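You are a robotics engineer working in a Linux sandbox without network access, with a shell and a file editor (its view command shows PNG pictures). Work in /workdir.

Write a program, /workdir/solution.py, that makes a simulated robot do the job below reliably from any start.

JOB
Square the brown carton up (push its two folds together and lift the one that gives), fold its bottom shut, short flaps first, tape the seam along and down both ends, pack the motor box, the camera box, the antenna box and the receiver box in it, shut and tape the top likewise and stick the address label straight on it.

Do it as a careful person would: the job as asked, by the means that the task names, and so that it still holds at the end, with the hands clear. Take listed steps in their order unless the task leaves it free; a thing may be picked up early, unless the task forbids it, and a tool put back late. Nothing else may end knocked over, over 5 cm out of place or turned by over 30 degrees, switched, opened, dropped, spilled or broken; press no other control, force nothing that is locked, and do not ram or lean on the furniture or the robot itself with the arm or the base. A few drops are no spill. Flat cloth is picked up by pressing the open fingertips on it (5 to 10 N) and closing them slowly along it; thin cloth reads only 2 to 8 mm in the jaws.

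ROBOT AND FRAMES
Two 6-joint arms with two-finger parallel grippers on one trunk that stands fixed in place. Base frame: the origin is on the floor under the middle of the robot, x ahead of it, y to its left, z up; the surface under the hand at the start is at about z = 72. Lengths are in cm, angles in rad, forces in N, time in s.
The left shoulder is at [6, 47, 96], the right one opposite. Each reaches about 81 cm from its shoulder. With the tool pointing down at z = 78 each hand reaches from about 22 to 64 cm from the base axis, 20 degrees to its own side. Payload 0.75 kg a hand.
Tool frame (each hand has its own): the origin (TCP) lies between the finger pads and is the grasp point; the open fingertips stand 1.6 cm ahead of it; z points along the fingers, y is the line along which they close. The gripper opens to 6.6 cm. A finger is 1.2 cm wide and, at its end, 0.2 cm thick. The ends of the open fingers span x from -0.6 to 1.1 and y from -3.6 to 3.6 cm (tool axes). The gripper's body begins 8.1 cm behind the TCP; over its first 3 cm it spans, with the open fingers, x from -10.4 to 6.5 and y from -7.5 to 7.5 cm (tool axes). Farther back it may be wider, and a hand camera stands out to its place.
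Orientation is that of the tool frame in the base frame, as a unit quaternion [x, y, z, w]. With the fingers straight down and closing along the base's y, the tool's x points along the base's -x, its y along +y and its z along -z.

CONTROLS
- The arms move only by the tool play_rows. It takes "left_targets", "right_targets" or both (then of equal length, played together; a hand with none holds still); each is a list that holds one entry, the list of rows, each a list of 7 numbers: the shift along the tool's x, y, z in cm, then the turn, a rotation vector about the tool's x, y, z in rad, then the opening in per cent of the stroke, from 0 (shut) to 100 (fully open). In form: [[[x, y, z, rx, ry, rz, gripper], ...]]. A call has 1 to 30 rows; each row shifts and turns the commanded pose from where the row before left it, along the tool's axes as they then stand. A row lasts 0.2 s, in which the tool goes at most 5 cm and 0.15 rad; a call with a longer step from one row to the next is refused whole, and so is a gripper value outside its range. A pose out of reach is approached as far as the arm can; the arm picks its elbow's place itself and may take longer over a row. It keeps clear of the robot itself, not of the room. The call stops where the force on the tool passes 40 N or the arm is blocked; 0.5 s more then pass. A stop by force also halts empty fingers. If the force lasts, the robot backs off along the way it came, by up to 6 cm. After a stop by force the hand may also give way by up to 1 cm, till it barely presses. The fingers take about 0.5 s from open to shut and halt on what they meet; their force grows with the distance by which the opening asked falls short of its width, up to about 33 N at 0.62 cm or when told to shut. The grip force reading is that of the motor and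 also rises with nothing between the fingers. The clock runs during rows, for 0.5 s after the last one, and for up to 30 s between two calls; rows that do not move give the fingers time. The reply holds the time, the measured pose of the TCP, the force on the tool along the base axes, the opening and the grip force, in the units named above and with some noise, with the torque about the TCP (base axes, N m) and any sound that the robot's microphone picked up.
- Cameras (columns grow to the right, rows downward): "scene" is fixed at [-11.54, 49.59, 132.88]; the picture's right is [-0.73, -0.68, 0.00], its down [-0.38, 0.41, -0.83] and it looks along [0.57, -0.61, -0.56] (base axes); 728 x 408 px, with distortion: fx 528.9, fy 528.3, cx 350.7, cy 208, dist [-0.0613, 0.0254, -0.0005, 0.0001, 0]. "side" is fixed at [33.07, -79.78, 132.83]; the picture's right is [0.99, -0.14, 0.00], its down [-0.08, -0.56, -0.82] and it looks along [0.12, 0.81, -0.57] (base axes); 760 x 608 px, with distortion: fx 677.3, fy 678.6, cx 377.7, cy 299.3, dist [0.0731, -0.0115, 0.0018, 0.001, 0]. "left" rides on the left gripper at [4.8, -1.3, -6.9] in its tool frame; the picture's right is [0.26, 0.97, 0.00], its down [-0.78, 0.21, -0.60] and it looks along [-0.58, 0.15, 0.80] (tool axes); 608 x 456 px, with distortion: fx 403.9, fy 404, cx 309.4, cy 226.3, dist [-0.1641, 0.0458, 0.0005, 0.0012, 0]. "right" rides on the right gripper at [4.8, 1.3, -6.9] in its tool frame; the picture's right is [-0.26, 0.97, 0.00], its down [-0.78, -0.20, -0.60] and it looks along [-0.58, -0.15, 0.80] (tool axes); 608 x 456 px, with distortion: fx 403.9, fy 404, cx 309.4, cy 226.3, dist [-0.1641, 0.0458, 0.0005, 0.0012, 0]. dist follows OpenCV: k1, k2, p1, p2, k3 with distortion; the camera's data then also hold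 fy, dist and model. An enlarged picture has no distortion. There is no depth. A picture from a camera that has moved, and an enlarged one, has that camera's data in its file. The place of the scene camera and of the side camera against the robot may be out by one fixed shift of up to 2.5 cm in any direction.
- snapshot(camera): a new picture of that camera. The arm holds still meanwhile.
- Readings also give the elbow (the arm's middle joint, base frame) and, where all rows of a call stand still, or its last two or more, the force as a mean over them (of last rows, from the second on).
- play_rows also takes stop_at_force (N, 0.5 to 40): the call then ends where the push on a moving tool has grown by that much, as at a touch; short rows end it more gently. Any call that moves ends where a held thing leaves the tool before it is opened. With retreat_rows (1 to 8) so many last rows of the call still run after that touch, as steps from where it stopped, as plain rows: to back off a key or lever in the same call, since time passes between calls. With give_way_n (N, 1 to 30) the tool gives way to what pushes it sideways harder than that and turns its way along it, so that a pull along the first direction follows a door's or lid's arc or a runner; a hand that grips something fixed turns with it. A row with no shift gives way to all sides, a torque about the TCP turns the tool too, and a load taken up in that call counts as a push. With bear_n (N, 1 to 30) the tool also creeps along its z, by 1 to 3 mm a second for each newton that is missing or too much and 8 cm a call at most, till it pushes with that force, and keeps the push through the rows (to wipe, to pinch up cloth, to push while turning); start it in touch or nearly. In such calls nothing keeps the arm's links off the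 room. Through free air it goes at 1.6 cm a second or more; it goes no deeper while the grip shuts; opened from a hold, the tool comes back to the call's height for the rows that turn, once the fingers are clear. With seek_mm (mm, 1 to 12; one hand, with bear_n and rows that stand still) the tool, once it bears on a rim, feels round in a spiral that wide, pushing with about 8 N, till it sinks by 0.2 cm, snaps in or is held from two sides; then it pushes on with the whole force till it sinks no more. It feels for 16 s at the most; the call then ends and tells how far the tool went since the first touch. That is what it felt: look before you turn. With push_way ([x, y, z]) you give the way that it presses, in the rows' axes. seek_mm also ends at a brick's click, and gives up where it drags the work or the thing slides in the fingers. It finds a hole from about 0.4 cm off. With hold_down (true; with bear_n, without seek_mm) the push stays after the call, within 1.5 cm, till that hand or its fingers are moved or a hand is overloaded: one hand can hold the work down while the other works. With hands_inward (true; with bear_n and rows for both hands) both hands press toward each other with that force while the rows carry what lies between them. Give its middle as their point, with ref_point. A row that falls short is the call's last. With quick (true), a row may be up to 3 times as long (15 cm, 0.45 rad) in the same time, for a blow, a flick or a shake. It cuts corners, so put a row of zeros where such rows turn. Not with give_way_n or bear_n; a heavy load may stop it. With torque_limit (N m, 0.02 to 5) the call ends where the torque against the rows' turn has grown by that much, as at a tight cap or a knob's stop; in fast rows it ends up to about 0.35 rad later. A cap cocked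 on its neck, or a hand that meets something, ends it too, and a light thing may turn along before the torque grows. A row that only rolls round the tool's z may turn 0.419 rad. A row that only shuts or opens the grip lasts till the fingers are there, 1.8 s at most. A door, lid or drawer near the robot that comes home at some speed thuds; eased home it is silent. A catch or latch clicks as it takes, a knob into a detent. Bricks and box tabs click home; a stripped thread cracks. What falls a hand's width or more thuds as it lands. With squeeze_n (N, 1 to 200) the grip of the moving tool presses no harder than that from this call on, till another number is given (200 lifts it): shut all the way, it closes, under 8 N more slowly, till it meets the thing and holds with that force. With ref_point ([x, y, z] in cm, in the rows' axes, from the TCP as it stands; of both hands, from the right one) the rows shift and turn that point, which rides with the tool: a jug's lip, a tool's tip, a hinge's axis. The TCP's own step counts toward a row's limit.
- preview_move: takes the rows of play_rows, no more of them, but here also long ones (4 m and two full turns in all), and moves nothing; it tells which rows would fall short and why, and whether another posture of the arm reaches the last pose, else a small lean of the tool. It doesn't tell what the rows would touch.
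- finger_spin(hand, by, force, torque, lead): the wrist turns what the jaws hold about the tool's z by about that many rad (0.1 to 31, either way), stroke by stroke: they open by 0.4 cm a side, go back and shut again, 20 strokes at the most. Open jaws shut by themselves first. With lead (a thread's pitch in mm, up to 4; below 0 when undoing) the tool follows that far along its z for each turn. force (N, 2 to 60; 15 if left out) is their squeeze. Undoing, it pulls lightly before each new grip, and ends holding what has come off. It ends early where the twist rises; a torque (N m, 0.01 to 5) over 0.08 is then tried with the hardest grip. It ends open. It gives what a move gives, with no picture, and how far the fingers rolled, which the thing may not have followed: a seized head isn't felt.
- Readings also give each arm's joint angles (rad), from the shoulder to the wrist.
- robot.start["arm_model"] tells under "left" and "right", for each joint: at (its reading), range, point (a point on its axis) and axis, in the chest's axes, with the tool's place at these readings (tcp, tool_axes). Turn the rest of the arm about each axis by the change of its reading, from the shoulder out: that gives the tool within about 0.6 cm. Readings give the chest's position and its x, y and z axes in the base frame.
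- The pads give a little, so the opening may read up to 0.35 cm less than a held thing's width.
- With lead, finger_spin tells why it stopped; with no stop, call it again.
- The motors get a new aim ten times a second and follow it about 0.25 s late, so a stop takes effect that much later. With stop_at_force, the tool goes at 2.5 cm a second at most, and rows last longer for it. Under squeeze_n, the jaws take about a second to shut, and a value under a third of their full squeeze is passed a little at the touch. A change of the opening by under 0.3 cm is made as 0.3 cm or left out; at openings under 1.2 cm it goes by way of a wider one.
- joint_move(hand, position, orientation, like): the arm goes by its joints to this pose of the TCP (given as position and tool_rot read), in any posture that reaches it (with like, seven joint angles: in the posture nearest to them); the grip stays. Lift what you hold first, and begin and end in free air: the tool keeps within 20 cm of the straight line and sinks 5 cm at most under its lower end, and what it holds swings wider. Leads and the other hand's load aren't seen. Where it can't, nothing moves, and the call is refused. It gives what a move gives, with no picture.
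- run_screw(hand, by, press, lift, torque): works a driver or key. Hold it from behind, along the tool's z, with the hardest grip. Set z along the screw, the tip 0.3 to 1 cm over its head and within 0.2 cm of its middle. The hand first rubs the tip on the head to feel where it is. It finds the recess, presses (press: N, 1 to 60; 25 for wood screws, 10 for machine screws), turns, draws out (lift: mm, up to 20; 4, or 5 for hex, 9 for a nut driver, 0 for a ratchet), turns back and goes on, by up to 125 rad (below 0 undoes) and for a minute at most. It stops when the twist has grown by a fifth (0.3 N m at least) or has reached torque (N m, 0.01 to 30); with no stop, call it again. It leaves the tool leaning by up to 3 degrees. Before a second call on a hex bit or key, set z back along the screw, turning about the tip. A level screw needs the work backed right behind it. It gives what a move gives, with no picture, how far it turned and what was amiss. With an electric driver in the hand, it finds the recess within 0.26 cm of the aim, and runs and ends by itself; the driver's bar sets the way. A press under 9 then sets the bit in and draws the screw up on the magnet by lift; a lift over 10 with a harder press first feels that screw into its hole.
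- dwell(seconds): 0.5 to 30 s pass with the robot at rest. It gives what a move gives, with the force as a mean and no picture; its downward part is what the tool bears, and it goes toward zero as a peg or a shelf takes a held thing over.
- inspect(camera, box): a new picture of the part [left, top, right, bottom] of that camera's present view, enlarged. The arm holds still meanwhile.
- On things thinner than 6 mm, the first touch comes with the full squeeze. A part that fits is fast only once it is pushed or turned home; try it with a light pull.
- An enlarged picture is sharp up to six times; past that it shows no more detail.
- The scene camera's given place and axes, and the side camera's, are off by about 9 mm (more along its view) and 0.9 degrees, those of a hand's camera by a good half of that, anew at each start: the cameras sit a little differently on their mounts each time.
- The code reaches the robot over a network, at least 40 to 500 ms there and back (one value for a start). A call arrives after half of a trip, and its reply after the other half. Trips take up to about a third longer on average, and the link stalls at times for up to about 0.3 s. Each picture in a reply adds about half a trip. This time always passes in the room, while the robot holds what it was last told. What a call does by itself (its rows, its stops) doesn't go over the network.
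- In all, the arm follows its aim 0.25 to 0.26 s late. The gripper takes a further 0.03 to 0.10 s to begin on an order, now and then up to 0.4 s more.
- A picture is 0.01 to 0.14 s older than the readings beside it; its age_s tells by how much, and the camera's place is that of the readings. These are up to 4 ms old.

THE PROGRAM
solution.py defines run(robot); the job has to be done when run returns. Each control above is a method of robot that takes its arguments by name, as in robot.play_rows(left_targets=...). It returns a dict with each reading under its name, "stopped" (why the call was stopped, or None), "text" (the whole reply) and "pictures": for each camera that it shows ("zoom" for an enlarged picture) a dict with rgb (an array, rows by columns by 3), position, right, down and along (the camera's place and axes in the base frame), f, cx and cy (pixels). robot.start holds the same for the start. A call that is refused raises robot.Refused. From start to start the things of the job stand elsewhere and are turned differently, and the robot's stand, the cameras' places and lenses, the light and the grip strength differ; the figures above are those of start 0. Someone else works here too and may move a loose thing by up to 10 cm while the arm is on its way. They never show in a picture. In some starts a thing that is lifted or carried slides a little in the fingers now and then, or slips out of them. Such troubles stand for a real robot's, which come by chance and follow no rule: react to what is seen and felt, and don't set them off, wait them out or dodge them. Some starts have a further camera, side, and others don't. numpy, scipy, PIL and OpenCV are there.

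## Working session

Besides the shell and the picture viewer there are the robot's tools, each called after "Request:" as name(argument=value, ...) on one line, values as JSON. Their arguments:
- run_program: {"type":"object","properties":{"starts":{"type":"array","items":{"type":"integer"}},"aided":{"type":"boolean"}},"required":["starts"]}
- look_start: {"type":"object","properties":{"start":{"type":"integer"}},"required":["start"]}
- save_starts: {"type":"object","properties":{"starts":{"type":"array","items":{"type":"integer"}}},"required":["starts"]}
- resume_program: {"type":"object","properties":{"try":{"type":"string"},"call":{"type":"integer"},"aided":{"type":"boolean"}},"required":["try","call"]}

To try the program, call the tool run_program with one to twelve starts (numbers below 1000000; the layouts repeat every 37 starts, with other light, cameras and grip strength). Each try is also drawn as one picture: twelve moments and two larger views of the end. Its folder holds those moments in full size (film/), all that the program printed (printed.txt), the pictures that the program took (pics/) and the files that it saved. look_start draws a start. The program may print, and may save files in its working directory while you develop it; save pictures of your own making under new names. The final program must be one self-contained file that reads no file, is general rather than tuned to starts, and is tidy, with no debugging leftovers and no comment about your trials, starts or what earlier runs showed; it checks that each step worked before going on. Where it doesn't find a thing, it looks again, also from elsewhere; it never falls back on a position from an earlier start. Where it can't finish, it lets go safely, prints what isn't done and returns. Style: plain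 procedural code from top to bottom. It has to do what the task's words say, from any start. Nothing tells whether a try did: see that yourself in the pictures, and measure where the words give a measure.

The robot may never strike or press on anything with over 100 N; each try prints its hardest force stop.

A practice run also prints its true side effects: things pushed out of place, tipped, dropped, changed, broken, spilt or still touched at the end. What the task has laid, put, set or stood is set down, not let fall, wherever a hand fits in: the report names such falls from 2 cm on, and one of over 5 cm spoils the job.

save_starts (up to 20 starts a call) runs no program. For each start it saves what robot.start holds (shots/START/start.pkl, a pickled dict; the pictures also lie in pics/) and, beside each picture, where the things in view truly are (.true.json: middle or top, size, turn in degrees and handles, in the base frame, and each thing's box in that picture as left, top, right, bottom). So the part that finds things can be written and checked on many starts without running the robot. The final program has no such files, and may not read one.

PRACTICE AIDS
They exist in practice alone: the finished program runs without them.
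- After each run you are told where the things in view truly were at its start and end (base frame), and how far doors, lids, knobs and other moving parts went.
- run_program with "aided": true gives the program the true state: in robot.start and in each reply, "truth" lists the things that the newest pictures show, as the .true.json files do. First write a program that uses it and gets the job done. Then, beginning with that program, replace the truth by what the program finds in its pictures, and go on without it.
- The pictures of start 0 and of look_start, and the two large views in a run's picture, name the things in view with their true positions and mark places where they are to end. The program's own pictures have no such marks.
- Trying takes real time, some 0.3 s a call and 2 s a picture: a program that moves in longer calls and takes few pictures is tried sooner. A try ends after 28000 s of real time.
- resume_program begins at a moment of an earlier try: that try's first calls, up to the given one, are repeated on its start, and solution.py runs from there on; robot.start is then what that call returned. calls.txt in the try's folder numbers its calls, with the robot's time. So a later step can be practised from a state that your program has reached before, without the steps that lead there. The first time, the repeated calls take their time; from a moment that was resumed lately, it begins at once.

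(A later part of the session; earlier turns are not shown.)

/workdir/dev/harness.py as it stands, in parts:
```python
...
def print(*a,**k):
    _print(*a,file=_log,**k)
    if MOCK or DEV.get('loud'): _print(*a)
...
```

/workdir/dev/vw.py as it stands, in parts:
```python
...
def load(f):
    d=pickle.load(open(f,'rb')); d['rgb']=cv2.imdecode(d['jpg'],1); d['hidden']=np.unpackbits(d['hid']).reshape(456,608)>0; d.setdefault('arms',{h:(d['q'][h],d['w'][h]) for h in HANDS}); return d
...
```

```bash
cd /workdir; W=130 dev/lg 127_start23 | grep -i -m12 "antenna\|TROUBLE"; python3 - <<'P'
import pickle
c=pickle.load(open('/workdir/runs/127_start23/ck_end.pkl','rb')); print(c['JOB']['antenna box'],c['T']['antenna box'], list(c['WORLD']))
P
for r in 127_start16 127_start33 127_start21; do grep -h "TROUBLE" runs/$r/log.txt | sed -E 's/ > move.*play:[0-9]+//' | cut -c1-170; done; grep -h SLOW -B6 -A3 runs/127_start12/log.txt runs/127_start15/log.txt | cut -c1-150
```

```text
34.0 antenna box err [-0.2 0.1] yaw 0.7 q=0.59 
91.2 antenna box err [0.1 0.4] yaw 0.3 q=0.79 
95.6 find_box antenna box NOT FOUND q=0.05
TROUBLE 95.6 call 44 park_box:1149 > take_box:1095 the antenna box is no longer where it was
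park box: the antenna box is no longer where it was
104.1 antenna box err [-0.1 0.2] yaw 1.1 q=0.80 
TROUBLE 104.1 call 50 park_box:1148 no hand can get at the antenna box
park box: no hand can get at the antenna box
115.7 antenna box err [-0.2 0.1] yaw 1.0 q=0.78 
TROUBLE 115.7 call 56 park_box:1148 no hand can get at the antenna box
park box: no hand can get at the antenna box
127.0 antenna box err [-0.2 0.2] yaw 0.5 q=0.68 
(array([22.03335586, 23.69284242, 72.        ]), np.float64(273.4903095325133)) {'name': 'antenna box', 'centre': [22.2, 23.5, 73.4], 'size': [9.2, 3.8, 2.8], 'yaw': -87.0, 'tilt': 0, 'foot_top_z': [72.0, 74.8], 'at': 136.2} ['table', 'deck', 'label', 'feeder', 'gun', 'carton', 'motor box', 'camera box', 'antenna box', 'leaflet', 'receiver box']
TROUBLE 132.9 call 69 park_box:1149 > take_box:1102 > check_hold:1111 the left hand does not hold the motor box
TROUBLE 791.5 call 395 turn_over:1516 > roll_carton:1411 stopped in row 5 (right hand): the force on the tool passed its limit at 49 N (the readings are from after the st
TROUBLE 146.5 call 78 park_box:1149 > take_box:1102 > check_hold:1111 the left hand does not hold the receiver box
TROUBLE 746.6 call 369 turn_over:1516 > roll_carton:1411 stopped in row 5 (right hand): the force on the tool passed its limit at 40 N (the readings are from after the st
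TROUBLE 758.0 call 377 turn_over:1517 > stand_up:1437 > roll_carton:1403 the hands have no room to roll the carton
TROUBLE 769.6 call 384 turn_over:1517 > stand_up:1437 > roll_carton:1403 the hands have no room to roll the carton
TROUBLE 782.9 call 391 turn_over:1517 > stand_up:1437 > roll_carton:1403 the hands have no room to roll the carton
TROUBLE 765.8 call 422 turn_over:1516 > roll_carton:1411 stopped in row 4 (right hand): the force on the tool passed its limit at 48 N (the readings are from after the st
TROUBLE 927.0 call 517 pack_box:1810 something is in the way of the camera box
TROUBLE 1230.2 call 697 tape_half:1772 > locate:986 the tape is not to be seen
TROUBLE 1539.8 call 866 tape_half:1772 > locate:986 the tape is not to be seen
TROUBLE 1679.1 call 947 tape_half:1772 > locate:986 the tape is not to be seen
   pinch (2.04, 22, -1, 25, 0, 1)
   label taken [-31.    3.5  10.6] askew -82 tilt 30 [85.6, 89.9] left tip [-30.6   0.8  12.2] M [ 39.1 -12.1  77.2] 
     1479.3 carton  x 39.2 y -11.7 yaw -95.5 err [0.1 0.4 0. ] yaw 0.5 q=0.89 cpu 0.1
   label down [-0.1 -3.6  6.1] askew 0 tilt 6 [82.4, 84.3] left tip [-3.6 -3.6  6.7] M [ 39.1 -12.1  77.2] 
   laid [ 0.03 -0.12  0.  ] -1.1143141739255356 0.819509918425639
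   label pressed [-0.1 -3.6  6.1] askew 0 tilt 8 [82.4, 84.2] left tip [-3.7 -3.7  6.5] M [ 39.2 -12.2  77.2] 
SLOW call 727 play_rows 270 s
   label free [-0.2 -3.6  5.3] askew 0 tilt 0 [82.4, 82.5] left tip [-14.6  -4.   14.8] M [ 39.2 -12.1  77.2] 
     1533.3 carton NOT FOUND x 39.3 y -12.1 yaw -93.9 err [0.1 0.3 0. ] yaw 2.1 q=0.85 cpu 0.9
     1539.4 carton  x 39.3 y -12.3 yaw -95.9 err [ 0.1 -0.2  0. ] yaw 0.1 q=0.84 cpu 1.6
--
   label taken [-25.    9.3  11.1] askew -79 tilt 19 [86.9, 89.7] left tip [-24.4   6.3  12. ] M [40.3 -8.2 77.2] 
     1412.5 carton NOT FOUND x 40.4 y -7.7 yaw -92.7 err [0.2 0.4 0. ] yaw -0.7 q=0.89 cpu 0.1
     1416.4 carton  x 40.9 y -7.9 yaw -91.6 err [0.7 0.4 0. ] yaw 0.4 q=0.87 cpu 0.8
   label down [-0.  -3.5  6.3] askew -3 tilt 12 [82.4, 84.6] left tip [-3.6 -2.9  6.8] M [40.4 -8.2 77.2] 
   laid [-0.24 -0.24  0.  ] -3.244467770785718 0.8540135239109848
   label pressed [-0.2 -3.4  6.2] askew -3 tilt 13 [82.4, 84.5] left tip [-3.7 -2.8  6.7] M [40.4 -8.4 77.2] 
SLOW call 799 play_rows 153 s
   label free [-0.3 -3.5  5.3] askew -3 tilt 0 [82.4, 82.5] left tip [-14.9  -2.8  14.8] M [40.5 -8.3 77.2] 
     1466.0 carton NOT FOUND x 40.8 y -7.8 yaw -91.4 err [0.4 0.4 0. ] yaw -0.4 q=0.82 cpu 1.1
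     1470.0 carton  x 40.8 y -8.4 yaw -91.2 err [ 0.3 -0.2  0. ] yaw -0.2 q=0.81 cpu 1.1
```

```bash
cd /workdir && ls && wc -l src/*.py && cp -r src bak/src_1555 && cat src/1_core.py
```

```text
bak
dev
pics
runs
shots
solution.py
src
start0
v
  513 src/1_core.py
  257 src/2_sight.py
  167 src/3_things.py
   74 src/4_find.py
  139 src/5_boxes.py
  205 src/6_square.py
  166 src/7_turn.py
   98 src/8_flaps.py
  157 src/9_tape.py
   46 src/9a_pack.py
  152 src/9b_label.py
   87 src/9c_job.py
 2061 total
"""Put up a flat carton, tape its bottom, pack four boxes, tape its top and label it.

Lengths are in cm and forces in N. A hand's pose is (place of the fingertips, tool axes as columns).
On the carton, u runs along the seam toward the right hand and v across it, away from the robot.
"""
import itertools
import re
from functools import partial

import cv2
import numpy as np
from scipy.optimize import least_squares, minimize
from scipy.spatial import cKDTree
from scipy.spatial.transform import Rotation

HANDS = ("left", "right")
OTHER = {"left": "right", "right": "left"}
SIDE = {"left": -1.0, "right": 1.0}
X, Y, Z = np.eye(3)
NONE = np.zeros(3)

TABLE = 72.0
DECK, DECK_FRONT = 83.3, 20.0
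OPEN, TIP = 6.6, 1.6
UPPER_ARM, FOREARM, HAND_LENGTH, KINK = 30.58, 30.0, 21.58, 0.1962
LOWEST = np.array([-1.5, -1.815, 0.035, -3.054, -1.833, -3.054])
HIGHEST = np.array([1.8, 1.222, 3.107, 3.054, 2.199, 3.054])
STIFFNESS = np.array([66, 250, 290, 25, 100, 5]) * 100.0
FRICTION = np.array([0.0015, 0.0115, 0.0095, 0.004, 0.005, 0.003])
FLANGE = np.array([[0.0, 0, 1], [0, 1, 0], [-1, 0, 0]])
REST = np.array([0.25, -0.35, 1.9, 0.0, 1.3, 0.25])

LINK = {}    # the robot and its last reply
ARM = {}     # for each hand: its aim, its calibration and what it holds
WORLD = {}   # for each thing: the blocks (middle, axes, half sizes) that the arms keep clear of
JOB = {}     # where the things were last seen and how far the work has got


class Trouble(Exception):
    """A step did not go as planned."""


# ---------------------------------------------------------------- geometry

def vec(*values):
    return np.array(values, float)


def unit(v):
    return v / np.linalg.norm(v)


def norm(v):
    return float(np.linalg.norm(v))


def sin(degrees):
    return np.sin(np.radians(degrees))


def cos(degrees):
    return np.cos(np.radians(degrees))


def heading(degrees):
    return vec(cos(degrees), sin(degrees), 0)


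def bearing(v):
    return float(np.degrees(np.arctan2(v[1], v[0])))


def wrap(degrees, period=360):
    return (degrees + period / 2) % period - period / 2


def turn(axis, degrees):
    return cv2.Rodrigues(unit(axis) * np.radians(degrees))[0]


def turn_of(axes):
    return Rotation.from_matrix(axes).as_rotvec()


def frame(along, closing):
    """Tool axes with the fingers pointing `along` and closing about the way of `closing`."""
    z = unit(along)
    y = unit(closing - z * (closing @ z))
    return np.column_stack([np.cross(y, z), y, z])


def block(middle, axes, size):
    return np.asarray(middle, float), axes, np.asarray(size, float) / 2


def corners(part):
    middle, axes, half = part
    return middle + (np.array(list(itertools.product((-1, 1), repeat=3))) * half) @ axes.T


def skin(low, high, step=1.3):
    """Points on the faces of an upright block."""
    lines = [np.linspace(a, b, int((b - a) / step) + 2) for a, b in zip(low, high)]
    points = np.stack(np.meshgrid(*lines), -1).reshape(-1, 3)
    return points[(np.isclose(points, low) | np.isclose(points, high)).any(1)]


def distance(points, part):
    middle, axes, half = part
    beyond = np.abs((points - middle) @ axes) - half
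    return np.linalg.norm(np.maximum(beyond, 0), axis=-1) + np.minimum(beyond.max(-1), 0)


# ---------------------------------------------------------------- the arms

def shoulder(hand):
    return vec(6, -47 * SIDE[hand], 96)


def about(axis, angle):
    return cv2.Rodrigues(axis * angle)[0]


def chain(hand, q):
    """The fingertips, the tool's axes, and a point and the axis of each joint."""
    s, base = SIDE[hand], shoulder(hand)
    waist = about(Z, s * q[0])
    elbow = base + waist @ about(Y, q[1] + KINK) @ Z * UPPER_ARM
    forearm = waist @ about(Y, q[1] + q[2] - np.pi / 2)
    wrist = elbow + FOREARM * forearm[:, 0]
    rolled = forearm @ about(X, s * q[3])
    flange = rolled @ about(Y, q[4]) @ about(X, s * q[5])
    points = np.array([base, base, elbow, wrist, wrist, wrist])
    axes = np.array([s * Z, waist[:, 1], waist[:, 1], s * forearm[:, 0], rolled[:, 1], s * flange[:, 0]])
    return wrist + HAND_LENGTH * flange[:, 0], flange @ FLANGE, points, axes


def forward(hand, q):
    return chain(hand, q)[:2]


def levers(hand, q, point=NONE):
    """How a point of the tool moves and how the tool turns with each joint."""
    tip, tool, points, axes = chain(hand, q)
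    return np.cross(axes, tip + tool @ point - points).T, axes.T


def inverse(hand, tip, tool, near=None):
    """Joint angles for a pose, or None where it lies out of reach or past a joint's limit."""
    s = SIDE[hand]
    wrist = tip - HAND_LENGTH * tool[:, 2] - shoulder(hand)
    reach, radius = norm(wrist), np.hypot(wrist[0], wrist[1])
    if not 10 < reach < UPPER_ARM + FOREARM - 0.4:
        return None
    waist = np.arctan2(wrist[1], wrist[0])
    lift = np.arctan2(radius, wrist[2]) - np.arccos((UPPER_ARM**2 + reach**2 - FOREARM**2) / (2 * UPPER_ARM * reach))
    dip = np.arctan2(UPPER_ARM * np.cos(lift) - wrist[2], radius - UPPER_ARM * np.sin(lift))
    m = (about(Z, waist) @ about(Y, dip)).T @ tool @ FLANGE.T
    q = vec(s * waist, lift - KINK, dip - lift + KINK + np.pi / 2, s * np.arctan2(m[1, 0], -m[2, 0]),
            np.arccos(np.clip(m[0, 0], -1, 1)), s * np.arctan2(m[0, 1], m[0, 2]))
    jumps = near is not None and np.abs(q - near).max() > 1.2
    return None if jumps or (q < LOWEST + 0.05).any() or (q > HIGHEST - 0.05).any() else q


def ease(hand, q):
    """How far a posture stays from the limits of reach, of the joints and of a straight wrist."""
    stretch = UPPER_ARM + FOREARM - norm(chain(hand, q)[2][3] - shoulder(hand))
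    return min((q - LOWEST).min(), (HIGHEST - q).min(), q[4] - 0.1, stretch / 10)


def effort(q0, q1):
    return norm((q1 - q0) * (1, 1, 1, 0.4, 0.4, 0.25))


def read_pose(hand):
    reply = LINK["reply"]
    tool = Rotation.from_quat(reply[hand + "_tool_rot"]).as_matrix()
    return np.array(reply[hand + "_position"]) + TIP * tool[:, 2], tool


def read_joints(hand):
    return np.array(LINK["reply"][hand + "_joint angles"])[[0, 1, 3, 4, 5, 6]]


def joints(hand):
    return read_joints(hand) + ARM[hand]["offset"]


def pose(hand):
    return forward(hand, joints(hand))


def aim(hand):
    return forward(hand, ARM[hand]["q"])


def width(hand):
    return LINK["reply"][hand + "_width"]


def lag(hand):
    return ARM[hand]["q"] - joints(hand)


def busy(hand):
    return ARM[hand]["load"] is not None or ARM[hand]["push"].any()


def connect(robot):
    LINK.update(robot=robot, reply=robot.start, heard=[])
    WORLD["table"] = [block((0, 0, TABLE - 20), np.eye(3), (400, 400, 40))]
    WORLD["deck"] = [block((DECK_FRONT - 25, 0, DECK - 10), np.eye(3), (50, 130, 20))]
    for hand in HANDS:
        ARM[hand] = dict(offset=np.zeros(6), mount=np.zeros(6), bias=np.zeros(6), friction=FRICTION.copy(), trails=[],
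                         opening=min(width(hand), OPEN), load=None, holds=None, point=NONE)
        anchor(hand)


def anchor(hand):
    """After a stop the robot takes the measured pose for its aim; follow suit."""
    ARM[hand].update(sent=read_pose(hand), q=joints(hand), way=np.zeros(6), trim=np.zeros(6), push=NONE)


# ---------------------------------------------------------------- keeping clear

def hand_shape(hand, opening):
    """The convex parts of a hand as points in the tool's axes, from the fingertips."""
    fingers = [np.array([(x * min(0.55 + 0.33 * d, 2.9), s * (opening / 2 + y), -d)
                         for d in np.arange(0, 9.4, 0.77) for x in (-1, 0, 1) for y in (0.05 * d, min(0.2 + 0.4 * d, 2.55))])
               for s in (-1, 1)]
    lens = 1.3 * SIDE[hand]
    return fingers + [skin((-2, -7.5, -11.9), (2, 7.5, -9.3), 1.6), skin((3.5, lens - 1.2, -10.6), (6.5, lens + 1.2, -8.9)),
                      skin((-12, -2.3, -15.6), (-6.5, 2.3, -10.9), 1.9), skin((-4.3, -3, -23), (2, 3, -11), 2.5)]


SHAPES = {}
LIMB = skin((-2.5, -2.8, -3), (2.5, 2.8, 30), 3)


def body(hand, q, opening):
    """The convex parts of an arm, with what it holds, as points in the base frame."""
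    key = hand, round(opening * 4) / 4
    if key not in SHAPES:
        SHAPES[key] = hand_shape(*key)
    tip, tool, points, axes = chain(hand, q)
    load = ARM[hand]["load"]
    parts = [tip + part @ tool.T for part in SHAPES[key]] + [points[2] + LIMB @ frame(points[3] - points[2], axes[1]).T]
    return parts if load is None else parts + [tip + load @ tool.T]


def gap(points, but=()):
    """The least distance from points to the table, the robot's deck and the things, but for those named."""
    parts = [part for name, parts in WORLD.items() if name not in but for part in parts]
    return min(distance(points, part).min() for part in parts)


def room(hand, q, opening, but=()):
    return gap(np.vstack(body(hand, q, opening)), but)


def above(tip, tool, rise):
    """A pose on the way out from a pose: half upward, half backward."""
    return tip + rise * unit(Z - tool[:, 2]), tool


def clearance(hand, poses, opening, but):
    """The least room that a hand has in some poses; far below zero where it cannot take one of them."""
    qs = [inverse(hand, tip, tool) for tip, tool in poses]
    if any(q is None or ease(hand, q) < 0.06 for q in qs) or np.abs(np.diff(qs, axis=0)).max(initial=0) > 1:
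        return -99.0
    if min(part[:, 2].min() for part in body(hand, qs[0], opening)[2:]) < TABLE + 0.7:
        return -99.0
    return min(room(hand, q, opening, (*but, "table")) for q in qs)


def apart(qs, openings):
    left, right = (np.vstack(body(hand, qs[hand], openings[hand])) for hand in HANDS)
    return min(cKDTree(left).query(right, distance_upper_bound=9)[0].min(), 9)


def between(hand, q0, q1, step=4.4, swing=0.13):
    """Postures on the way from q0 to q1, with no more than one row between any two."""
    count = 1
    while True:
        qs = [q0 + (q1 - q0) * k / count for k in range(count + 1)]
        poses = [forward(hand, q) for q in qs]
        worst = max(max(norm(a[0] - b[0]) / step, norm(a[1] - b[1]) / 1.414 / swing) for a, b in zip(poses, poses[1:]))
        if worst <= 1:
            return qs[1:]
        count = int(count * worst) + 1


def detours(hand, q):
    """Postures that lie above a posture, or back from it."""
    tip, tool = forward(hand, q)
    home = unit((shoulder(hand) - tip) * (1, 1, 0))
    shifts = [7 * Z, 5 * Z - 6 * tool[:, 2], 14 * Z, 12 * Z + 10 * home, 22 * Z + 8 * home]
    found = [inverse(hand, tip + shift, tool, q) for shift in shifts]
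    return [q] + [other for other in found if other is not None]


def route(hand, goal, opening, around=None):
    """A free way from the present aim to a posture; `around` is where the other arm stands, if it counts."""
    start, other = ARM[hand]["q"], OTHER[hand]
    wide = max(opening, ARM[hand]["opening"])

    def clearance(q):
        gap = 9 if around is None else apart({hand: q, other: around[0]}, {hand: wide, other: around[1]})
        return min(room(hand, q, wide), gap - 1)

    ends = [(forward(hand, q)[0], clearance(q) - 0.4) for q in (start, goal)]
    legs = {}

    def free(q):
        tip = forward(hand, q)[0]
        return clearance(q) >= min([2.2] + [gap + 0.2 * norm(tip - place) for place, gap in ends])

    def leg(a, b):
        key = a.tobytes(), b.tobytes()
        if key not in legs:
            qs = between(hand, a, b) if norm(a - b) > 1e-6 else []
            legs[key] = qs if all(free(q) for q in qs[1::2] + qs[::2]) else None
        return legs[key]

    ways = []
    for a, b in itertools.product(detours(hand, start), detours(hand, goal)):
        high = (a + b) / 2 - vec(0, 0.45, 0.1, 0, 0, 0)
        ways += [[start, a, b, goal], [start, a, high, b, goal], [start, a, REST, b, goal]]
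    for way in sorted(ways, key=lambda way: sum(map(effort, way, way[1:]))):
        if all(leg(a, b) is not None for a, b in zip(way, way[1:])):
            return [q for a, b in zip(way, way[1:]) for q in leg(a, b)] or [goal]
    return None


# ---------------------------------------------------------------- moving

def row(hand, q, opening, push):
    """The next row of play_rows, led ahead by the joints' friction and by the force that is wanted."""
    arm = ARM[hand]
    arm["way"] = np.clip(arm["way"] + (q - arm["q"]) / 0.002, -1, 1)
    lead = arm["bias"] + arm["trim"] + arm["friction"] * arm["way"] + levers(hand, q, arm["point"])[0].T @ push / STIFFNESS
    tip, tool = forward(hand, q - arm["offset"] + lead)
    was_tip, was_tool = arm["sent"]
    shift = was_tool.T @ (tip - TIP * tool[:, 2] - was_tip + TIP * was_tool[:, 2])
    swing = turn_of(was_tool.T @ tool)
    share = min(1, 4.95 / max(norm(shift), 1e-6), 0.149 / max(norm(swing), 1e-6))
    tool = was_tool @ cv2.Rodrigues(share * swing)[0]
    tip = was_tip - TIP * was_tool[:, 2] + was_tool @ shift * share + TIP * tool[:, 2]
    arm.update(q=q, opening=opening, push=push, sent=(tip, tool))
    return [float(x) for x in (*share * shift, *share * swing, np.clip(opening / OPEN, 0, 1) * 100)]


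def play(tracks, most=30, **options):
    """Play lists of (joint angles, opening, force) for one or both hands, at most so many rows to a call."""
    count = max(len(track) for track in tracks.values())
    tracks = {hand: tracks.get(hand) or [(ARM[hand]["q"], ARM[hand]["opening"], ARM[hand]["push"])] for hand in HANDS}
    done = repeats = 0
    while done < count:
        steps = range(done, min(done + most, count))
        rows = {hand + "_targets": [[row(hand, *track[min(k, len(track) - 1)]) for k in steps]] for hand, track in tracks.items()}
        reply = LINK["reply"] = LINK["robot"].play_rows(**rows, **options)
        LINK["heard"] += [line for line in reply["text"].split("\n") if line.startswith("heard")]
        short = [hand for hand in HANDS if any(key.startswith(hand + " hand out of reach") for key in reply)]
        astray = [hand for hand in short if norm(pose(hand)[0] - aim(hand)[0]) > 1.3 or ARM[hand]["push"].any()]
        for hand in HANDS if reply["stopped"] else short:
            anchor(hand)
        if astray:
            raise Trouble(f"the {astray[0]} hand fell short of its way")
        if not reply["stopped"]:
            done += len(steps)
            continue
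        carrying = any(ARM[hand]["load"] is not None and hand in reply["stopped"] for hand in HANDS)
        at = re.search(r"row (\d+)", reply["stopped"])
        repeats += 1
        if "held thing" not in reply["stopped"] or carrying or not at or repeats > 5:
            raise Trouble(reply["stopped"])
        done += int(at[1]) - 1


def straight(hand, q, targets, counts):
    """Rows along straight lines through targets (tip, tool, opening, force), or None where one is out of reach."""
    track = []
    for (tip0, tool0, _, push0), (tip1, tool1, opening, push1), count in zip(targets, targets[1:], counts):
        swing = turn_of(tool0.T @ tool1)
        for k in np.arange(1, count + 1) / count:
            q = inverse(hand, tip0 + (tip1 - tip0) * k, tool0 @ cv2.Rodrigues(swing * k)[0], q)
            if q is None:
                return None
            track.append((q, opening, push0 + (push1 - push0) * k))
    return track


def at(tip=None, tool=None, opening=None, push=None):
    """A target; what is left out stays as it is."""
    return tip, tool, opening, push


def move(*stages, speed=3.0, swing=0.11):
    """Go straight through stages, each a target for one or both hands, at so many cm and rad a row."""
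    hands = [hand for hand in HANDS if any(hand in stage for stage in stages)]
    targets = {hand: [(*aim(hand), ARM[hand]["opening"], ARM[hand]["push"])] for hand in hands}
    counts = []
    for stage in stages:
        most = 0
        for hand in hands:
            old = targets[hand][-1]
            new = tuple(was if wanted is None else wanted for was, wanted in zip(old, stage.get(hand, at())))
            targets[hand].append(new)
            most = max(most, norm(new[0] - old[0]) / speed, norm(turn_of(old[1].T @ new[1])) / swing, norm(new[3] - old[3]) / 3)
        counts.append(int(most) + 1)
    tracks = {hand: straight(hand, ARM[hand]["q"], targets[hand], counts) for hand in hands}
    if any(track is None for track in tracks.values()):
        raise Trouble("a straight move leaves the arm's reach")
    play(tracks)


def go(hand, *target, speed=3.0, swing=0.11, **named):
    move({hand: at(*target, **named)}, speed=speed, swing=swing)


def shift(hand, by, **named):
    go(hand, aim(hand)[0] + by, **named)


def grip(hand, opening, rows=3):
    move(*[{hand: at(opening=opening)}] * rows)


def squeeze(hand, force):
    """Shut a hand, and from now on grip with no more than a force."""
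    play({hand: [(ARM[hand]["q"], 0, ARM[hand]["push"])] * 6}, squeeze_n=force)


def release(hand, opening):
    ARM[hand].update(load=None, holds=None, point=NONE)
    grip(hand, opening)


def learn(hand):
    """Update the model of how far each joint trails its command, from a move in free air."""
    arm = ARM[hand]
    trail = lag(hand) + arm["bias"] + arm["friction"] * arm["way"]
    arm["trails"] = arm["trails"][-39:] + [(arm["way"].copy(), trail)]
    ways, trails = (np.array(column) for column in zip(*arm["trails"]))
    for j in range(6):
        good = (np.abs(ways[:, j]) > 0.99) & (np.abs(trails[:, j]) < 0.06)
        terms = np.vstack([np.column_stack([np.ones(good.sum()), ways[good, j]]), 0.8 * np.eye(2)])
        bias, friction = np.linalg.lstsq(terms, np.r_[trails[good, j], 0, 0.8 * FRICTION[j]], rcond=None)[0]
        arm["bias"][j], arm["friction"][j] = bias, max(friction, 0.4 * FRICTION[j])


def travel(goals):
    """Bring hands through free air to postures; goals maps a hand to (joint angles, opening)."""
    if any(q is None for q, _ in goals.values()):
        raise Trouble("a pose is out of reach")
    now = {hand: (ARM[hand]["q"], ARM[hand]["opening"]) for hand in HANDS}
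    plans = []
    if len(goals) == 2:
        ways = {hand: route(hand, *goals[hand]) for hand in HANDS}
        if all(ways.values()):
            need = min([3.5] + [apart(*({hand: end[hand][i] for hand in HANDS} for i in (0, 1))) - 0.5 for end in (now, goals)])
            openings = {hand: goals[hand][1] for hand in HANDS}
            steps = range(max(len(way) for way in ways.values()))
            if all(apart({hand: way[min(k, len(way) - 1)] for hand, way in ways.items()}, openings) >= need for k in steps):
                plans = [ways]
    for order in itertools.permutations(goals):
        if not plans:
            places = dict(now)
            for hand in order:
                plans.append({hand: route(hand, *goals[hand], places[OTHER[hand]])})
                places[hand] = goals[hand]
            plans = plans if all(way for plan in plans for way in plan.values()) else []
    if not plans:
        raise Trouble("no free way for the arms")
    for ways in plans:
        tracks = {}
        for hand, way in ways.items():
            ARM[hand]["trim"] = np.zeros(6)
            before = way[-2] if len(way) > 1 else ARM[hand]["q"]
            tracks[hand] = [(q, goals[hand][1], NONE) for q in way[:-1] + [0.3 * before + 0.7 * way[-1], way[-1]]]
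        play(tracks, most=18)
        for hand in ways:
            if norm(pose(hand)[0] - aim(hand)[0]) > 4:
                anchor(hand)
                raise Trouble(f"the {hand} hand did not get where it was sent")
            if ARM[hand]["load"] is None:
                learn(hand)


def reach(targets):
    """Travel to targets (tip, tool, opening)."""
    travel({hand: (inverse(hand, tip, tool), ARM[hand]["opening"] if opening is None else opening)
            for hand, (tip, tool, opening, _) in targets.items()})


def settle(*hands, within=0.2):
    """In free air, trim the commands till the hands stand where they are meant to."""
    for _ in range(3):
        tracks = {}
        for hand in hands:
            arm, error = ARM[hand], lag(hand)
            reaches = levers(hand, arm["q"], arm["point"])[0]
            if norm(reaches @ error) > within or np.abs(error).max() > 0.025:
                matters = (np.linalg.norm(reaches, axis=0) * np.abs(error) > within / 3) | (np.abs(error) > 0.012)
                arm["trim"] = np.clip(arm["trim"] + 0.85 * error * matters, -0.07, 0.07)
                back = matters & (error * arm["way"] < 0)
                arm["way"] = np.where(back, 0.6 * np.sign(error), arm["way"])
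                tracks[hand] = [(arm["q"], arm["opening"], arm["push"])]
        if not tracks:
            return
        play(tracks)
```

```bash
cd /workdir && cat src/9_tape.py
```

```text
# ---------------------------------------------------------------- taping

GRASP, NOSE, ROLLER = vec(-7.7, -1.6, -0.3), vec(15.4, -1.6, -2.4), vec(14.4, -5.05, 0)
HANDLE = np.vstack([point + 0.5 * (CIRCLE * cos(slope) + Z * sin(slope)) for slope in (-90, -45, 0, 45, 90)
                    for point in corners(block((-8.55, -1.6, 0), np.eye(3), (11.6, 1.1, 2.4)))]
                   + [corners(block((-2.2, -1.6, 0), np.eye(3), (0.5, 3.2, 4)))])


def locate_gun():
    middle = JOB["gun"][0]
    return locate("tape gun", lambda views, radius: find_gun(views, middle, radius), ["right"], middle, 36)


def gun_arc(place, angle=0, tilt=0, slide=0):
    """The hand on the handle, with the fingers tilted toward the gun's nose, while the gun stands on that at an angle.

    While it is still low, a gun that lies far away slides to where the arm can stand it upright.
    """
    axes = turn(Z, place[1])
    nose = place[0] + axes @ NOSE
    nose = nose - axes[:, 0] * min(angle / 28, 1) * max(0, norm((nose - shoulder("right"))[:2]) - 53)
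    return nose + axes @ turn(Y, angle) @ (GRASP - slide * X - NOSE), axes @ turn(Y, -tilt) @ frame(-Z, Y)


def hung_gun(swivel, slide, depth):
    """The gun's origin and axes in the tool's axes; at a swivel of 0 it is in line with the fingers."""
    axes = turn(Y, swivel) @ np.column_stack([Z, Y, -X])
    return depth * X - axes @ (GRASP - slide * X), axes


def note_gun(*hung):
    origin, axes = hung_gun(*hung)
    load = np.vstack([middle + skin(-half, half, 2) @ axes.T for middle, _, half in gun_parts(origin, axes)])
    ARM["right"].update(load=load, holds=("gun",), point=origin + axes @ ROLLER)
    JOB["hung"] = hung


def take_gun():
    """Take the gun by its handle and lift it in a light grip, so that it swivels till it hangs from the fingers."""
    views = locate_gun()
    tip, tool = gun_arc(JOB["gun"])
    reach({"right": at(tip + 7 * Z, tool, 4.5)})
    seen = JOB["gun"][0]
    if not find_gun(views + [picture("right")], seen, 3) or norm(JOB["gun"][0] - seen) > 2:
        raise Trouble("the tape gun is no longer where it was")
    tip, tool = gun_arc(JOB["gun"])
    go("right", tip + 3.5 * Z, tool)
    settle("right")
    go("right", tip, speed=1.2)
    squeeze("right", 8)
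    check_gun()
    note_gun(-2, 0.8, 0.9)
    WORLD.pop("gun", None)
    move(*[{"right": at(*gun_arc(JOB["gun"], angle, angle / 7))} for angle in range(10, 91, 10)], speed=1.5)
    shift("right", 0.8 * Z)
    squeeze("right", 200)
    shift("right", 4 * Z - 3 * heading(JOB["gun"][1]), speed=1.5)
    check_gun()


def measure_gun():
    """See by the outline of its handle how the gun hangs between the fingers."""
    check_gun()
    view, (tip, tool) = picture("right"), pose("right")
    view["hidden"][:] = False
    red = (tint(view, "red") > 0.3) & (np.linalg.norm((shade(view) - ARM["right"]["white"])[..., :2], axis=-1) > 0.4)
    count, patches, stats, _ = cv2.connectedComponentsWithStats(cv2.erode(red.astype(np.uint8), None))
    if count < 2:
        raise Trouble("the tape gun's handle is not to be seen")
    patch = cv2.dilate((patches == 1 + stats[1:, cv2.CC_STAT_AREA].argmax()).astype(np.uint8), None)
    view["handle"] = cv2.fillConvexPoly(np.full(red.shape, -1, np.float32), cv2.convexHull(cv2.findNonZero(patch)), 1)

    def model(swivel, slide, depth, aside):
        origin, axes = hung_gun(swivel, slide, depth)
        return [("handle", [tip + (origin + aside * Y + HANDLE @ axes.T) @ tool.T])]

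    (swivel, slide, depth, _), quality = fit([view], model, (*JOB["hung"], 0), (2, 0.4, 0.3, 0.2))
    print('   hung', vec(swivel, slide, depth, quality))
    if quality < 0.7 or not -11 < swivel < 14:
        raise Trouble("the tape gun does not hang as it should")
    note_gun(swivel, slide + 0.6, depth)


def check_gun():
    if not 1.5 < width("right") < 3:
        raise Trouble("the right hand does not hold the tape gun")


def lay_gun_down():
    """Stand the gun on its nose where it came from and lower its handle."""
    home, (swivel, slide, _) = JOB["gun home"], JOB["hung"]
    arc = [gun_arc(home, 58 * share, (32 + swivel) * share, slide) for share in np.linspace(1, 0, 7)]
    reach({"right": at(arc[0][0] + 6 * Z, arc[0][1])})
    move(*[{"right": at(*target)} for target in arc], speed=1.3)
    release("right", 4.5)
    shift("right", 8 * Z)
    JOB["gun"], WORLD["gun"] = home, gun_parts(home[0], turn(Z, home[1]))


def roller_pose(point, u, lean):
    """The right hand's pose that puts the middle of the roller at a point, with the gun leaning along u."""
    axes = turn(np.cross(Z, u), lean) @ np.column_stack([-Z, -u, np.cross(Z, u)])
    tool = axes @ hung_gun(*JOB["hung"])[1].T
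    return point - tool @ ARM["right"]["point"], tool


def run_tape(top, u):
    """Roll tape from the middle of the seam over the right end, down it and up again to press it on, and cut it off."""
    def roller(along, rise, lean, push=NONE):
        across = np.interp(rise, (-1.8, 0.6), (-0.7, 0)) * np.cross(Z, u)
        return {"right": at(*roller_pose(top + along * u + across + rise * Z, u, lean), push=push)}

    reach(roller(24, 5, 10))
    measure_gun()
    move(roller(6, 5, 25), roller(-2, 3, 25))
    settle("right")
    move(*[roller(-2, 0.6, 25, -4 * Z)] * 2, speed=0.5); see('down')
    (tip, tool), (swivel, slide, depth) = pose("right"), JOB["hung"]
    note_gun(swivel, slide + ((tip + tool @ ARM["right"]["point"] - top)[2] - 1.2) / cos(25), depth)
    move(roller(-2, 1.2, 25, -7 * Z))
    move(roller(9, 1.2, 33, -7 * Z), speed=0.8); see('edge')
    move(roller(10.8, 1, 42, -6 * Z), roller(11, 0.6, 62, -4 * Z), speed=0.8, swing=0.06); see('leant')
    move(roller(13.6, 0, 62, -2 * Z), roller(13.2, -1.8, 62), speed=0.8); see('over')
    move(roller(12.5, -2.8, 62, -3 * u), {**roller(11.5, -2.8, 62, -7 * u), "left": at(push=3 * u - 20 * Z)}, speed=0.4); see('w2')
    move(roller(11.5, -5, 62, -7 * u), speed=0.4); see('tab')
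    move(roller(11.5, 0.8, 62, -7 * u), speed=0.4); see('up')
    move({**roller(12, -5.6, 62, -4 * u), "left": at(push=-16 * Z)}, speed=0.6); see('again')
    move(*[roller(12.5 + out, -5.6, lean, -3 * u) for out, lean in ((0, 62), (0, 50), (0.05, 40), (0.5, 30))], speed=1.2, swing=0.06)
    move(roller(22, -5.6, 30), speed=0.8); see('off')
    move(roller(22, 3, 20))


def shows_tape(top, u, view):
    """Whether the right half of the seam and the end below it differ in colour from the card on both sides."""
    v, colours = np.cross(Z, u), shade(view)[..., :2]
    colours[view["hidden"][::2, ::2]] = np.nan
    for middle, way in [(top + along * u, u) for along in (0, 5, 9)] + [(top + LENGTH / 2 * u - down * Z, 0.5 * Z) for down in (1.6, 3.4)]:
        patch = middle + np.stack(np.meshgrid(*[np.linspace(-1, 1, 7)] * 2), -1) @ (way, v)
        pixels = [(project(view, patch + across * v) / 2).astype(np.float32) for across in (0, -5.3, 5.3)]
        strip, *sides = (np.median(cv2.remap(colours, where, None, cv2.INTER_NEAREST, borderValue=(np.nan,) * 2), axis=(0, 1)) for where in pixels)
        contrasts = [norm(strip - side) for side in sides if np.isfinite(strip - side).all()]
        print('   contrast', np.round(contrasts, 2))
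        if min(contrasts, default=0) < 0.045:
            return False
    return (view["eye"] - top) @ u > LENGTH / 2 + 6


def tape_half():
    """Tape the right half of the seam and down the right end."""
    middle, u = centre_carton(*FLAPS)
    top = middle + 5.5 * Z
    hold_flaps(top, u)
    take_gun()
    run_tape(top, u)
    lift_off("left", 5 * Z)
    lay_gun_down()
    locate("tape", lambda views, _: shows_tape(top, u, views[0]), ["right"], top + 6 * u, 34, u)
```

```bash
cd /workdir && cat src/5_boxes.py src/9c_job.py
```

```text
# ---------------------------------------------------------------- the boxes

PARKING = [vec(x, y, DECK) for x in (3.5, 13.5) for y in (4.8, -4.8, -14.4)]


def locate_box(name, hands):
    middle = JOB[name][0]
    hand = min(hands, key=lambda hand: norm(middle - shoulder(hand)) + 5 * SIDE[hand])
    return locate(name, lambda views, radius: find_box(name, views, middle, radius), [hand], middle + 2 * Z, 30)


def box_pose(place, tip, tool):
    """A pose given in the axes of a box that stands at a place (middle of its foot, yaw), put in the base frame."""
    middle, yaw = place
    return middle + turn(Z, yaw) @ tip, turn(Z, yaw) @ tool


def best_grasp(name, place):
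    """The roomiest way to take a box from the table: (merit, hand, tip, tool, opening), in the axes of the box."""
    size = vec(*BOXES[name][1])
    options = []
    for across, skew, roll, tilt, slide, spare in itertools.product(
            (X, -X, Y, -Y), (0, -18, 18), (0, -13, 13), (0, -20, 20, -35, 35, -48, 48), (0, -1, 1), (2.4, 1.3)):
        closing, along = turn(Z, skew) @ across, np.cross(across, Z)
        wide = abs(across @ size) / cos(skew) / cos(roll) + 2 * abs(sin(skew))
        if wide < 5.8:
            tool = turn(along, roll) @ frame(np.cross(closing, Z) * sin(tilt) - Z * cos(tilt), closing)
            opening = min(wide + spare, OPEN)
            tip = (Z * max(size[2] - 2.2, 0.95, 0.8 + opening / 2 * abs(sin(roll)))
                   + along * (slide * (abs(along @ size) / 2 - 1.4) + along @ tool[:, 2]))
            awkward = 0.01 * abs(tilt) + 0.25 * abs(slide) + 0.02 * abs(skew) + 0.04 * abs(roll)
            options.append((0.5 * (opening - wide) - awkward, tip, tool, opening))
    best = (-9.0, None, None, None, None)
    for (merit, tip, tool, opening), hand in itertools.product(sorted(options, key=lambda option: -option[0]), HANDS):
        if merit + 1.5 > best[0]:
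            clear = clearance(hand, [above(*box_pose(place, tip, tool), rise) for rise in (0, 3, 6)], opening, (name, "carton"))
            if clear > 0.15:
                merit += min(clear, 1.5) - 0.1 * (box_pose(place, tip, tool)[1][:, 0] @ vec(1, 0, 1) > 0)
                best = max(best, (merit, hand, tip, tool, opening), key=lambda option: option[0])
    return best


def best_push(name):
    """The push that brings a box to the best place for a grasp: (merit there, hand, tool, from, to)."""
    (middle, yaw), size = JOB[name], vec(*BOXES[name][1])
    points = middle + skin(size * (-0.5, -0.5, 0), size * (0.5, 0.5, 1)) @ turn(Z, yaw).T
    best = (-9.0, None, None, None, None)
    for way in map(heading, range(0, 360, 30)):
        if middle[0] + 6 * way[0] < min(middle[0], 38) or min(gap(points + k * way, (name, "table", "carton")) for k in (2, 4, 6)) < 0.8:
            continue
        rim = (size[:2] / 2 / (np.abs(way @ turn(Z, yaw))[:2] + 1e-6)).min()
        pushes = []
        for hand, tilt, azimuth, roll in itertools.product(HANDS, (10, 25, 38, 48), (-50, -25, 0, 25, 50), (0, 90, -90)):
            lean = bearing(middle - shoulder(hand)) + azimuth
            tool = frame(heading(lean) * sin(tilt) - Z * cos(tilt), heading(lean + 90 + roll))
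            start = middle + Z - (rim + 1.5 + max(0, -way @ tool[:, 2]) * 1.5 * size[2]) * way
            poses = [above(start, tool, rise) for rise in (0, 3, 6)] + [(start + 4 * way, tool), (start + 7.5 * way, tool)]
            clear = clearance(hand, poses, 0, (name, "carton"))
            if clear > 0.8 and clearance(hand, poses[:2], 0, ("carton",)) > 0.3:
                pushes.append((min(clear, 2) - 0.02 * tilt, hand, tool, start, start + 7.5 * way))
        if pushes:
            merit = best_grasp(name, (middle + 5 * way, yaw))[0] - 0.5 * (gap(points + 5 * way, set(WORLD) - {"carton"}) < 0.5)
            best = max(best, (merit, *max(pushes, key=lambda push: push[0])[1:]), key=lambda option: option[0])
    return best


def reach_alone(hand, tip, tool, opening):
    travel({hand: (inverse(hand, tip, tool), opening), OTHER[hand]: (REST, OPEN)})


def push_box(hand, tool, start, end):
    reach_alone(hand, *above(start, tool, 6), 0)
    go(hand, *above(start, tool, 1.5))
    settle(hand)
    move({hand: at(start)}, {hand: at(end)}, speed=1.2)
    move({hand: at(end + unit(start - end))}, {hand: at(*above(end + unit(start - end), tool, 6))})


def take_box(name, views, hand, tip, tool, opening):
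    """Take a box by a grasp given in its axes and lift it clear."""
    size, (middle, yaw) = vec(*BOXES[name][1]), JOB[name]
    reach_alone(hand, *above(*box_pose(JOB[name], tip, tool), 6), opening)
    if not find_box(name, views + [dict(picture(hand), close=True)], middle, 3) or norm(JOB[name][0] - middle) > 1.2:
        raise Trouble(f"the {name} is no longer where it was")
    JOB[name] = JOB[name][0], yaw + wrap(JOB[name][1] - yaw, 90 if size[0] == size[1] else 180)
    grasp = box_pose(JOB[name], tip, tool)
    go(hand, *above(*grasp, 3))
    settle(hand)
    go(hand, *grasp, speed=1.2)
    grip(hand, 0, 4)
    check_hold(hand, name)
    ARM[hand].update(load=(skin(size * (-0.5, -0.5, 0), size * (0.5, 0.5, 1)) - tip) @ tool, holds=(name, tip, tool, opening))
    WORLD.pop(name, None)
    go(hand, *above(*grasp, 6), speed=1.5)
    check_hold(hand, name)


def check_hold(hand, name):
    if width(hand) < 1.5:
        raise Trouble(f"the {hand} hand does not hold the {name}")


def put_on_deck(hand):
    """Set the box that a hand holds on the robot's deck; the back row is filled first, to leave room for a hand that leans."""
    name, tip, tool, opening = ARM[hand]["holds"]
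    size, options = vec(*BOXES[name][1]), []
    for (rank, middle), yaw in itertools.product(enumerate(PARKING), range(0, 360, 45)):
        poses = [above(*box_pose((middle, yaw), tip, tool), rise) for rise in (0, 6)]
        if clearance(hand, poses, opening, ("deck",)) > 0.7:
            askew = 20 * (yaw % 90 > 0) + 4 * (yaw % 180 > 0 and size[0] > size[1])
            options.append((effort(inverse(hand, *poses[1]), ARM[hand]["q"]) + 3 * max(0, poses[1][1][0, 2]) + askew + 5 * rank, (middle, yaw)))
    if not options:
        raise Trouble(f"there is no room for the {name} on the deck")
    place = min(options, key=lambda option: option[0])[1]
    tip, tool = box_pose(place, tip, tool)
    reach({hand: at(tip + 6 * Z, tool)})
    go(hand, tip + 1.5 * Z)
    go(hand, tip - 0.1 * Z, speed=0.7)
    check_hold(hand, name)
    release(hand, opening)
    JOB[name], WORLD[name] = place, placed(*place[0], place[1], [(Z * size[2] / 2, size)])
    go(hand, *above(tip, tool, 6))


def park_box(name):
    """Put a box on the robot's deck, out of the carton's way and in reach of the right hand."""
    for pushes in range(4):
        views = locate_box(name, HANDS)
        if JOB[name][0][2] == DECK:
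            return
        merit, hand, tip, tool, opening = best_grasp(name, JOB[name])
        better, *push = best_push(name) if merit < 1.6 and pushes < 3 else (merit,)
        if better < merit + 0.4:
            break
        push_box(*push)
    if hand is None:
        raise Trouble(f"no hand can get at the {name}")
    take_box(name, views, hand, tip, tool, opening)
    put_on_deck(hand)


# ---------------------------------------------------------------- the job

def back_off(hand):
    """Take a hand a little way out of where it is, by the first straight move that is in reach."""
    tip, tool = aim(hand)
    for way in (unit(Z - tool[:, 2]), Z, -tool[:, 2], unit(shoulder(hand) + 20 * Z - tip)):
        if straight(hand, ARM[hand]["q"], [(tip, tool, 0, NONE), (tip + 10 * way, tool, 0, NONE)], [6]):
            return go(hand, tip + 10 * way, speed=1.5)


def note_loss(hand):
    """Where a thing has left a hand, expect it below that hand."""
    name, tip = ARM[hand]["holds"][0], pose(hand)[0]
    if name in BOXES:
        JOB[name] = vec(*tip[:2], DECK if tip[0] < DECK_FRONT else TABLE), 0
    ARM[hand].update(load=None, holds=None, point=NONE)


def let_go():
    """Take the pressure off, back both hands away and put down what they hold."""
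    for hand in HANDS:
        if ARM[hand]["holds"] and width(hand) < 1.5:
            note_loss(hand)
    loose = {hand: at(opening=min(width(hand) + 2, OPEN) if ARM[hand]["load"] is None else None, push=NONE) for hand in HANDS}
    move(loose, loose, loose)
    for hand in HANDS:
        back_off(hand)
    for hand in HANDS:
        if ARM[hand]["holds"] == ("gun",):
            lay_gun_down()
        elif ARM[hand]["holds"]:
            put_on_deck(hand)


def attempt(step, *args):
    """Do a step; where it goes wrong, get the hands clear and begin it again."""
    for tries_left in (3, 2, 1, 0):
        try:
            return step(*args)
        except (Trouble, LINK["robot"].Refused) as trouble:
            print(f"{step.__name__.replace('_', ' ')}: {trouble}")
            if step is not let_go:
                attempt(let_go)
            if not tries_left:
                raise Trouble(trouble) from None


def make_room():
    attempt(look_round)
    JOB["gun home"] = JOB["gun"]
    while names := [name for name in BOXES if JOB[name][0][2] == TABLE]:
        attempt(park_box, max(names, key=lambda name: best_grasp(name, JOB[name])[0]))


def put_carton_up():
    attempt(open_up)
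    choose_bench()
    attempt(stand_up)


def tape_seam():
    attempt(tape_half)
    swap_ends()
    attempt(tape_half)


def pack_boxes():
    attempt(turn_over)
    for name in PACKING:
        attempt(pack_box, name)


def run(robot):
    connect(robot)
    shut = partial(attempt, fold_flaps)
    steps = [("finding the things", make_room), ("squaring the carton up", put_carton_up), ("folding its bottom shut", shut),
             ("taping the bottom", tape_seam), ("packing the boxes", pack_boxes), ("shutting the top", shut),
             ("taping the top", tape_seam), ("sticking the label on", partial(attempt, stick_label))]
    try:
        while steps:
            steps[0][1]()
            del steps[0]
        attempt(travel, {hand: (REST, OPEN) for hand in HANDS})
    except Trouble as trouble:
        print(f"Stopped, because {trouble}. Not done: {', '.join(name for name, _ in steps) or 'going to rest'}.")
```

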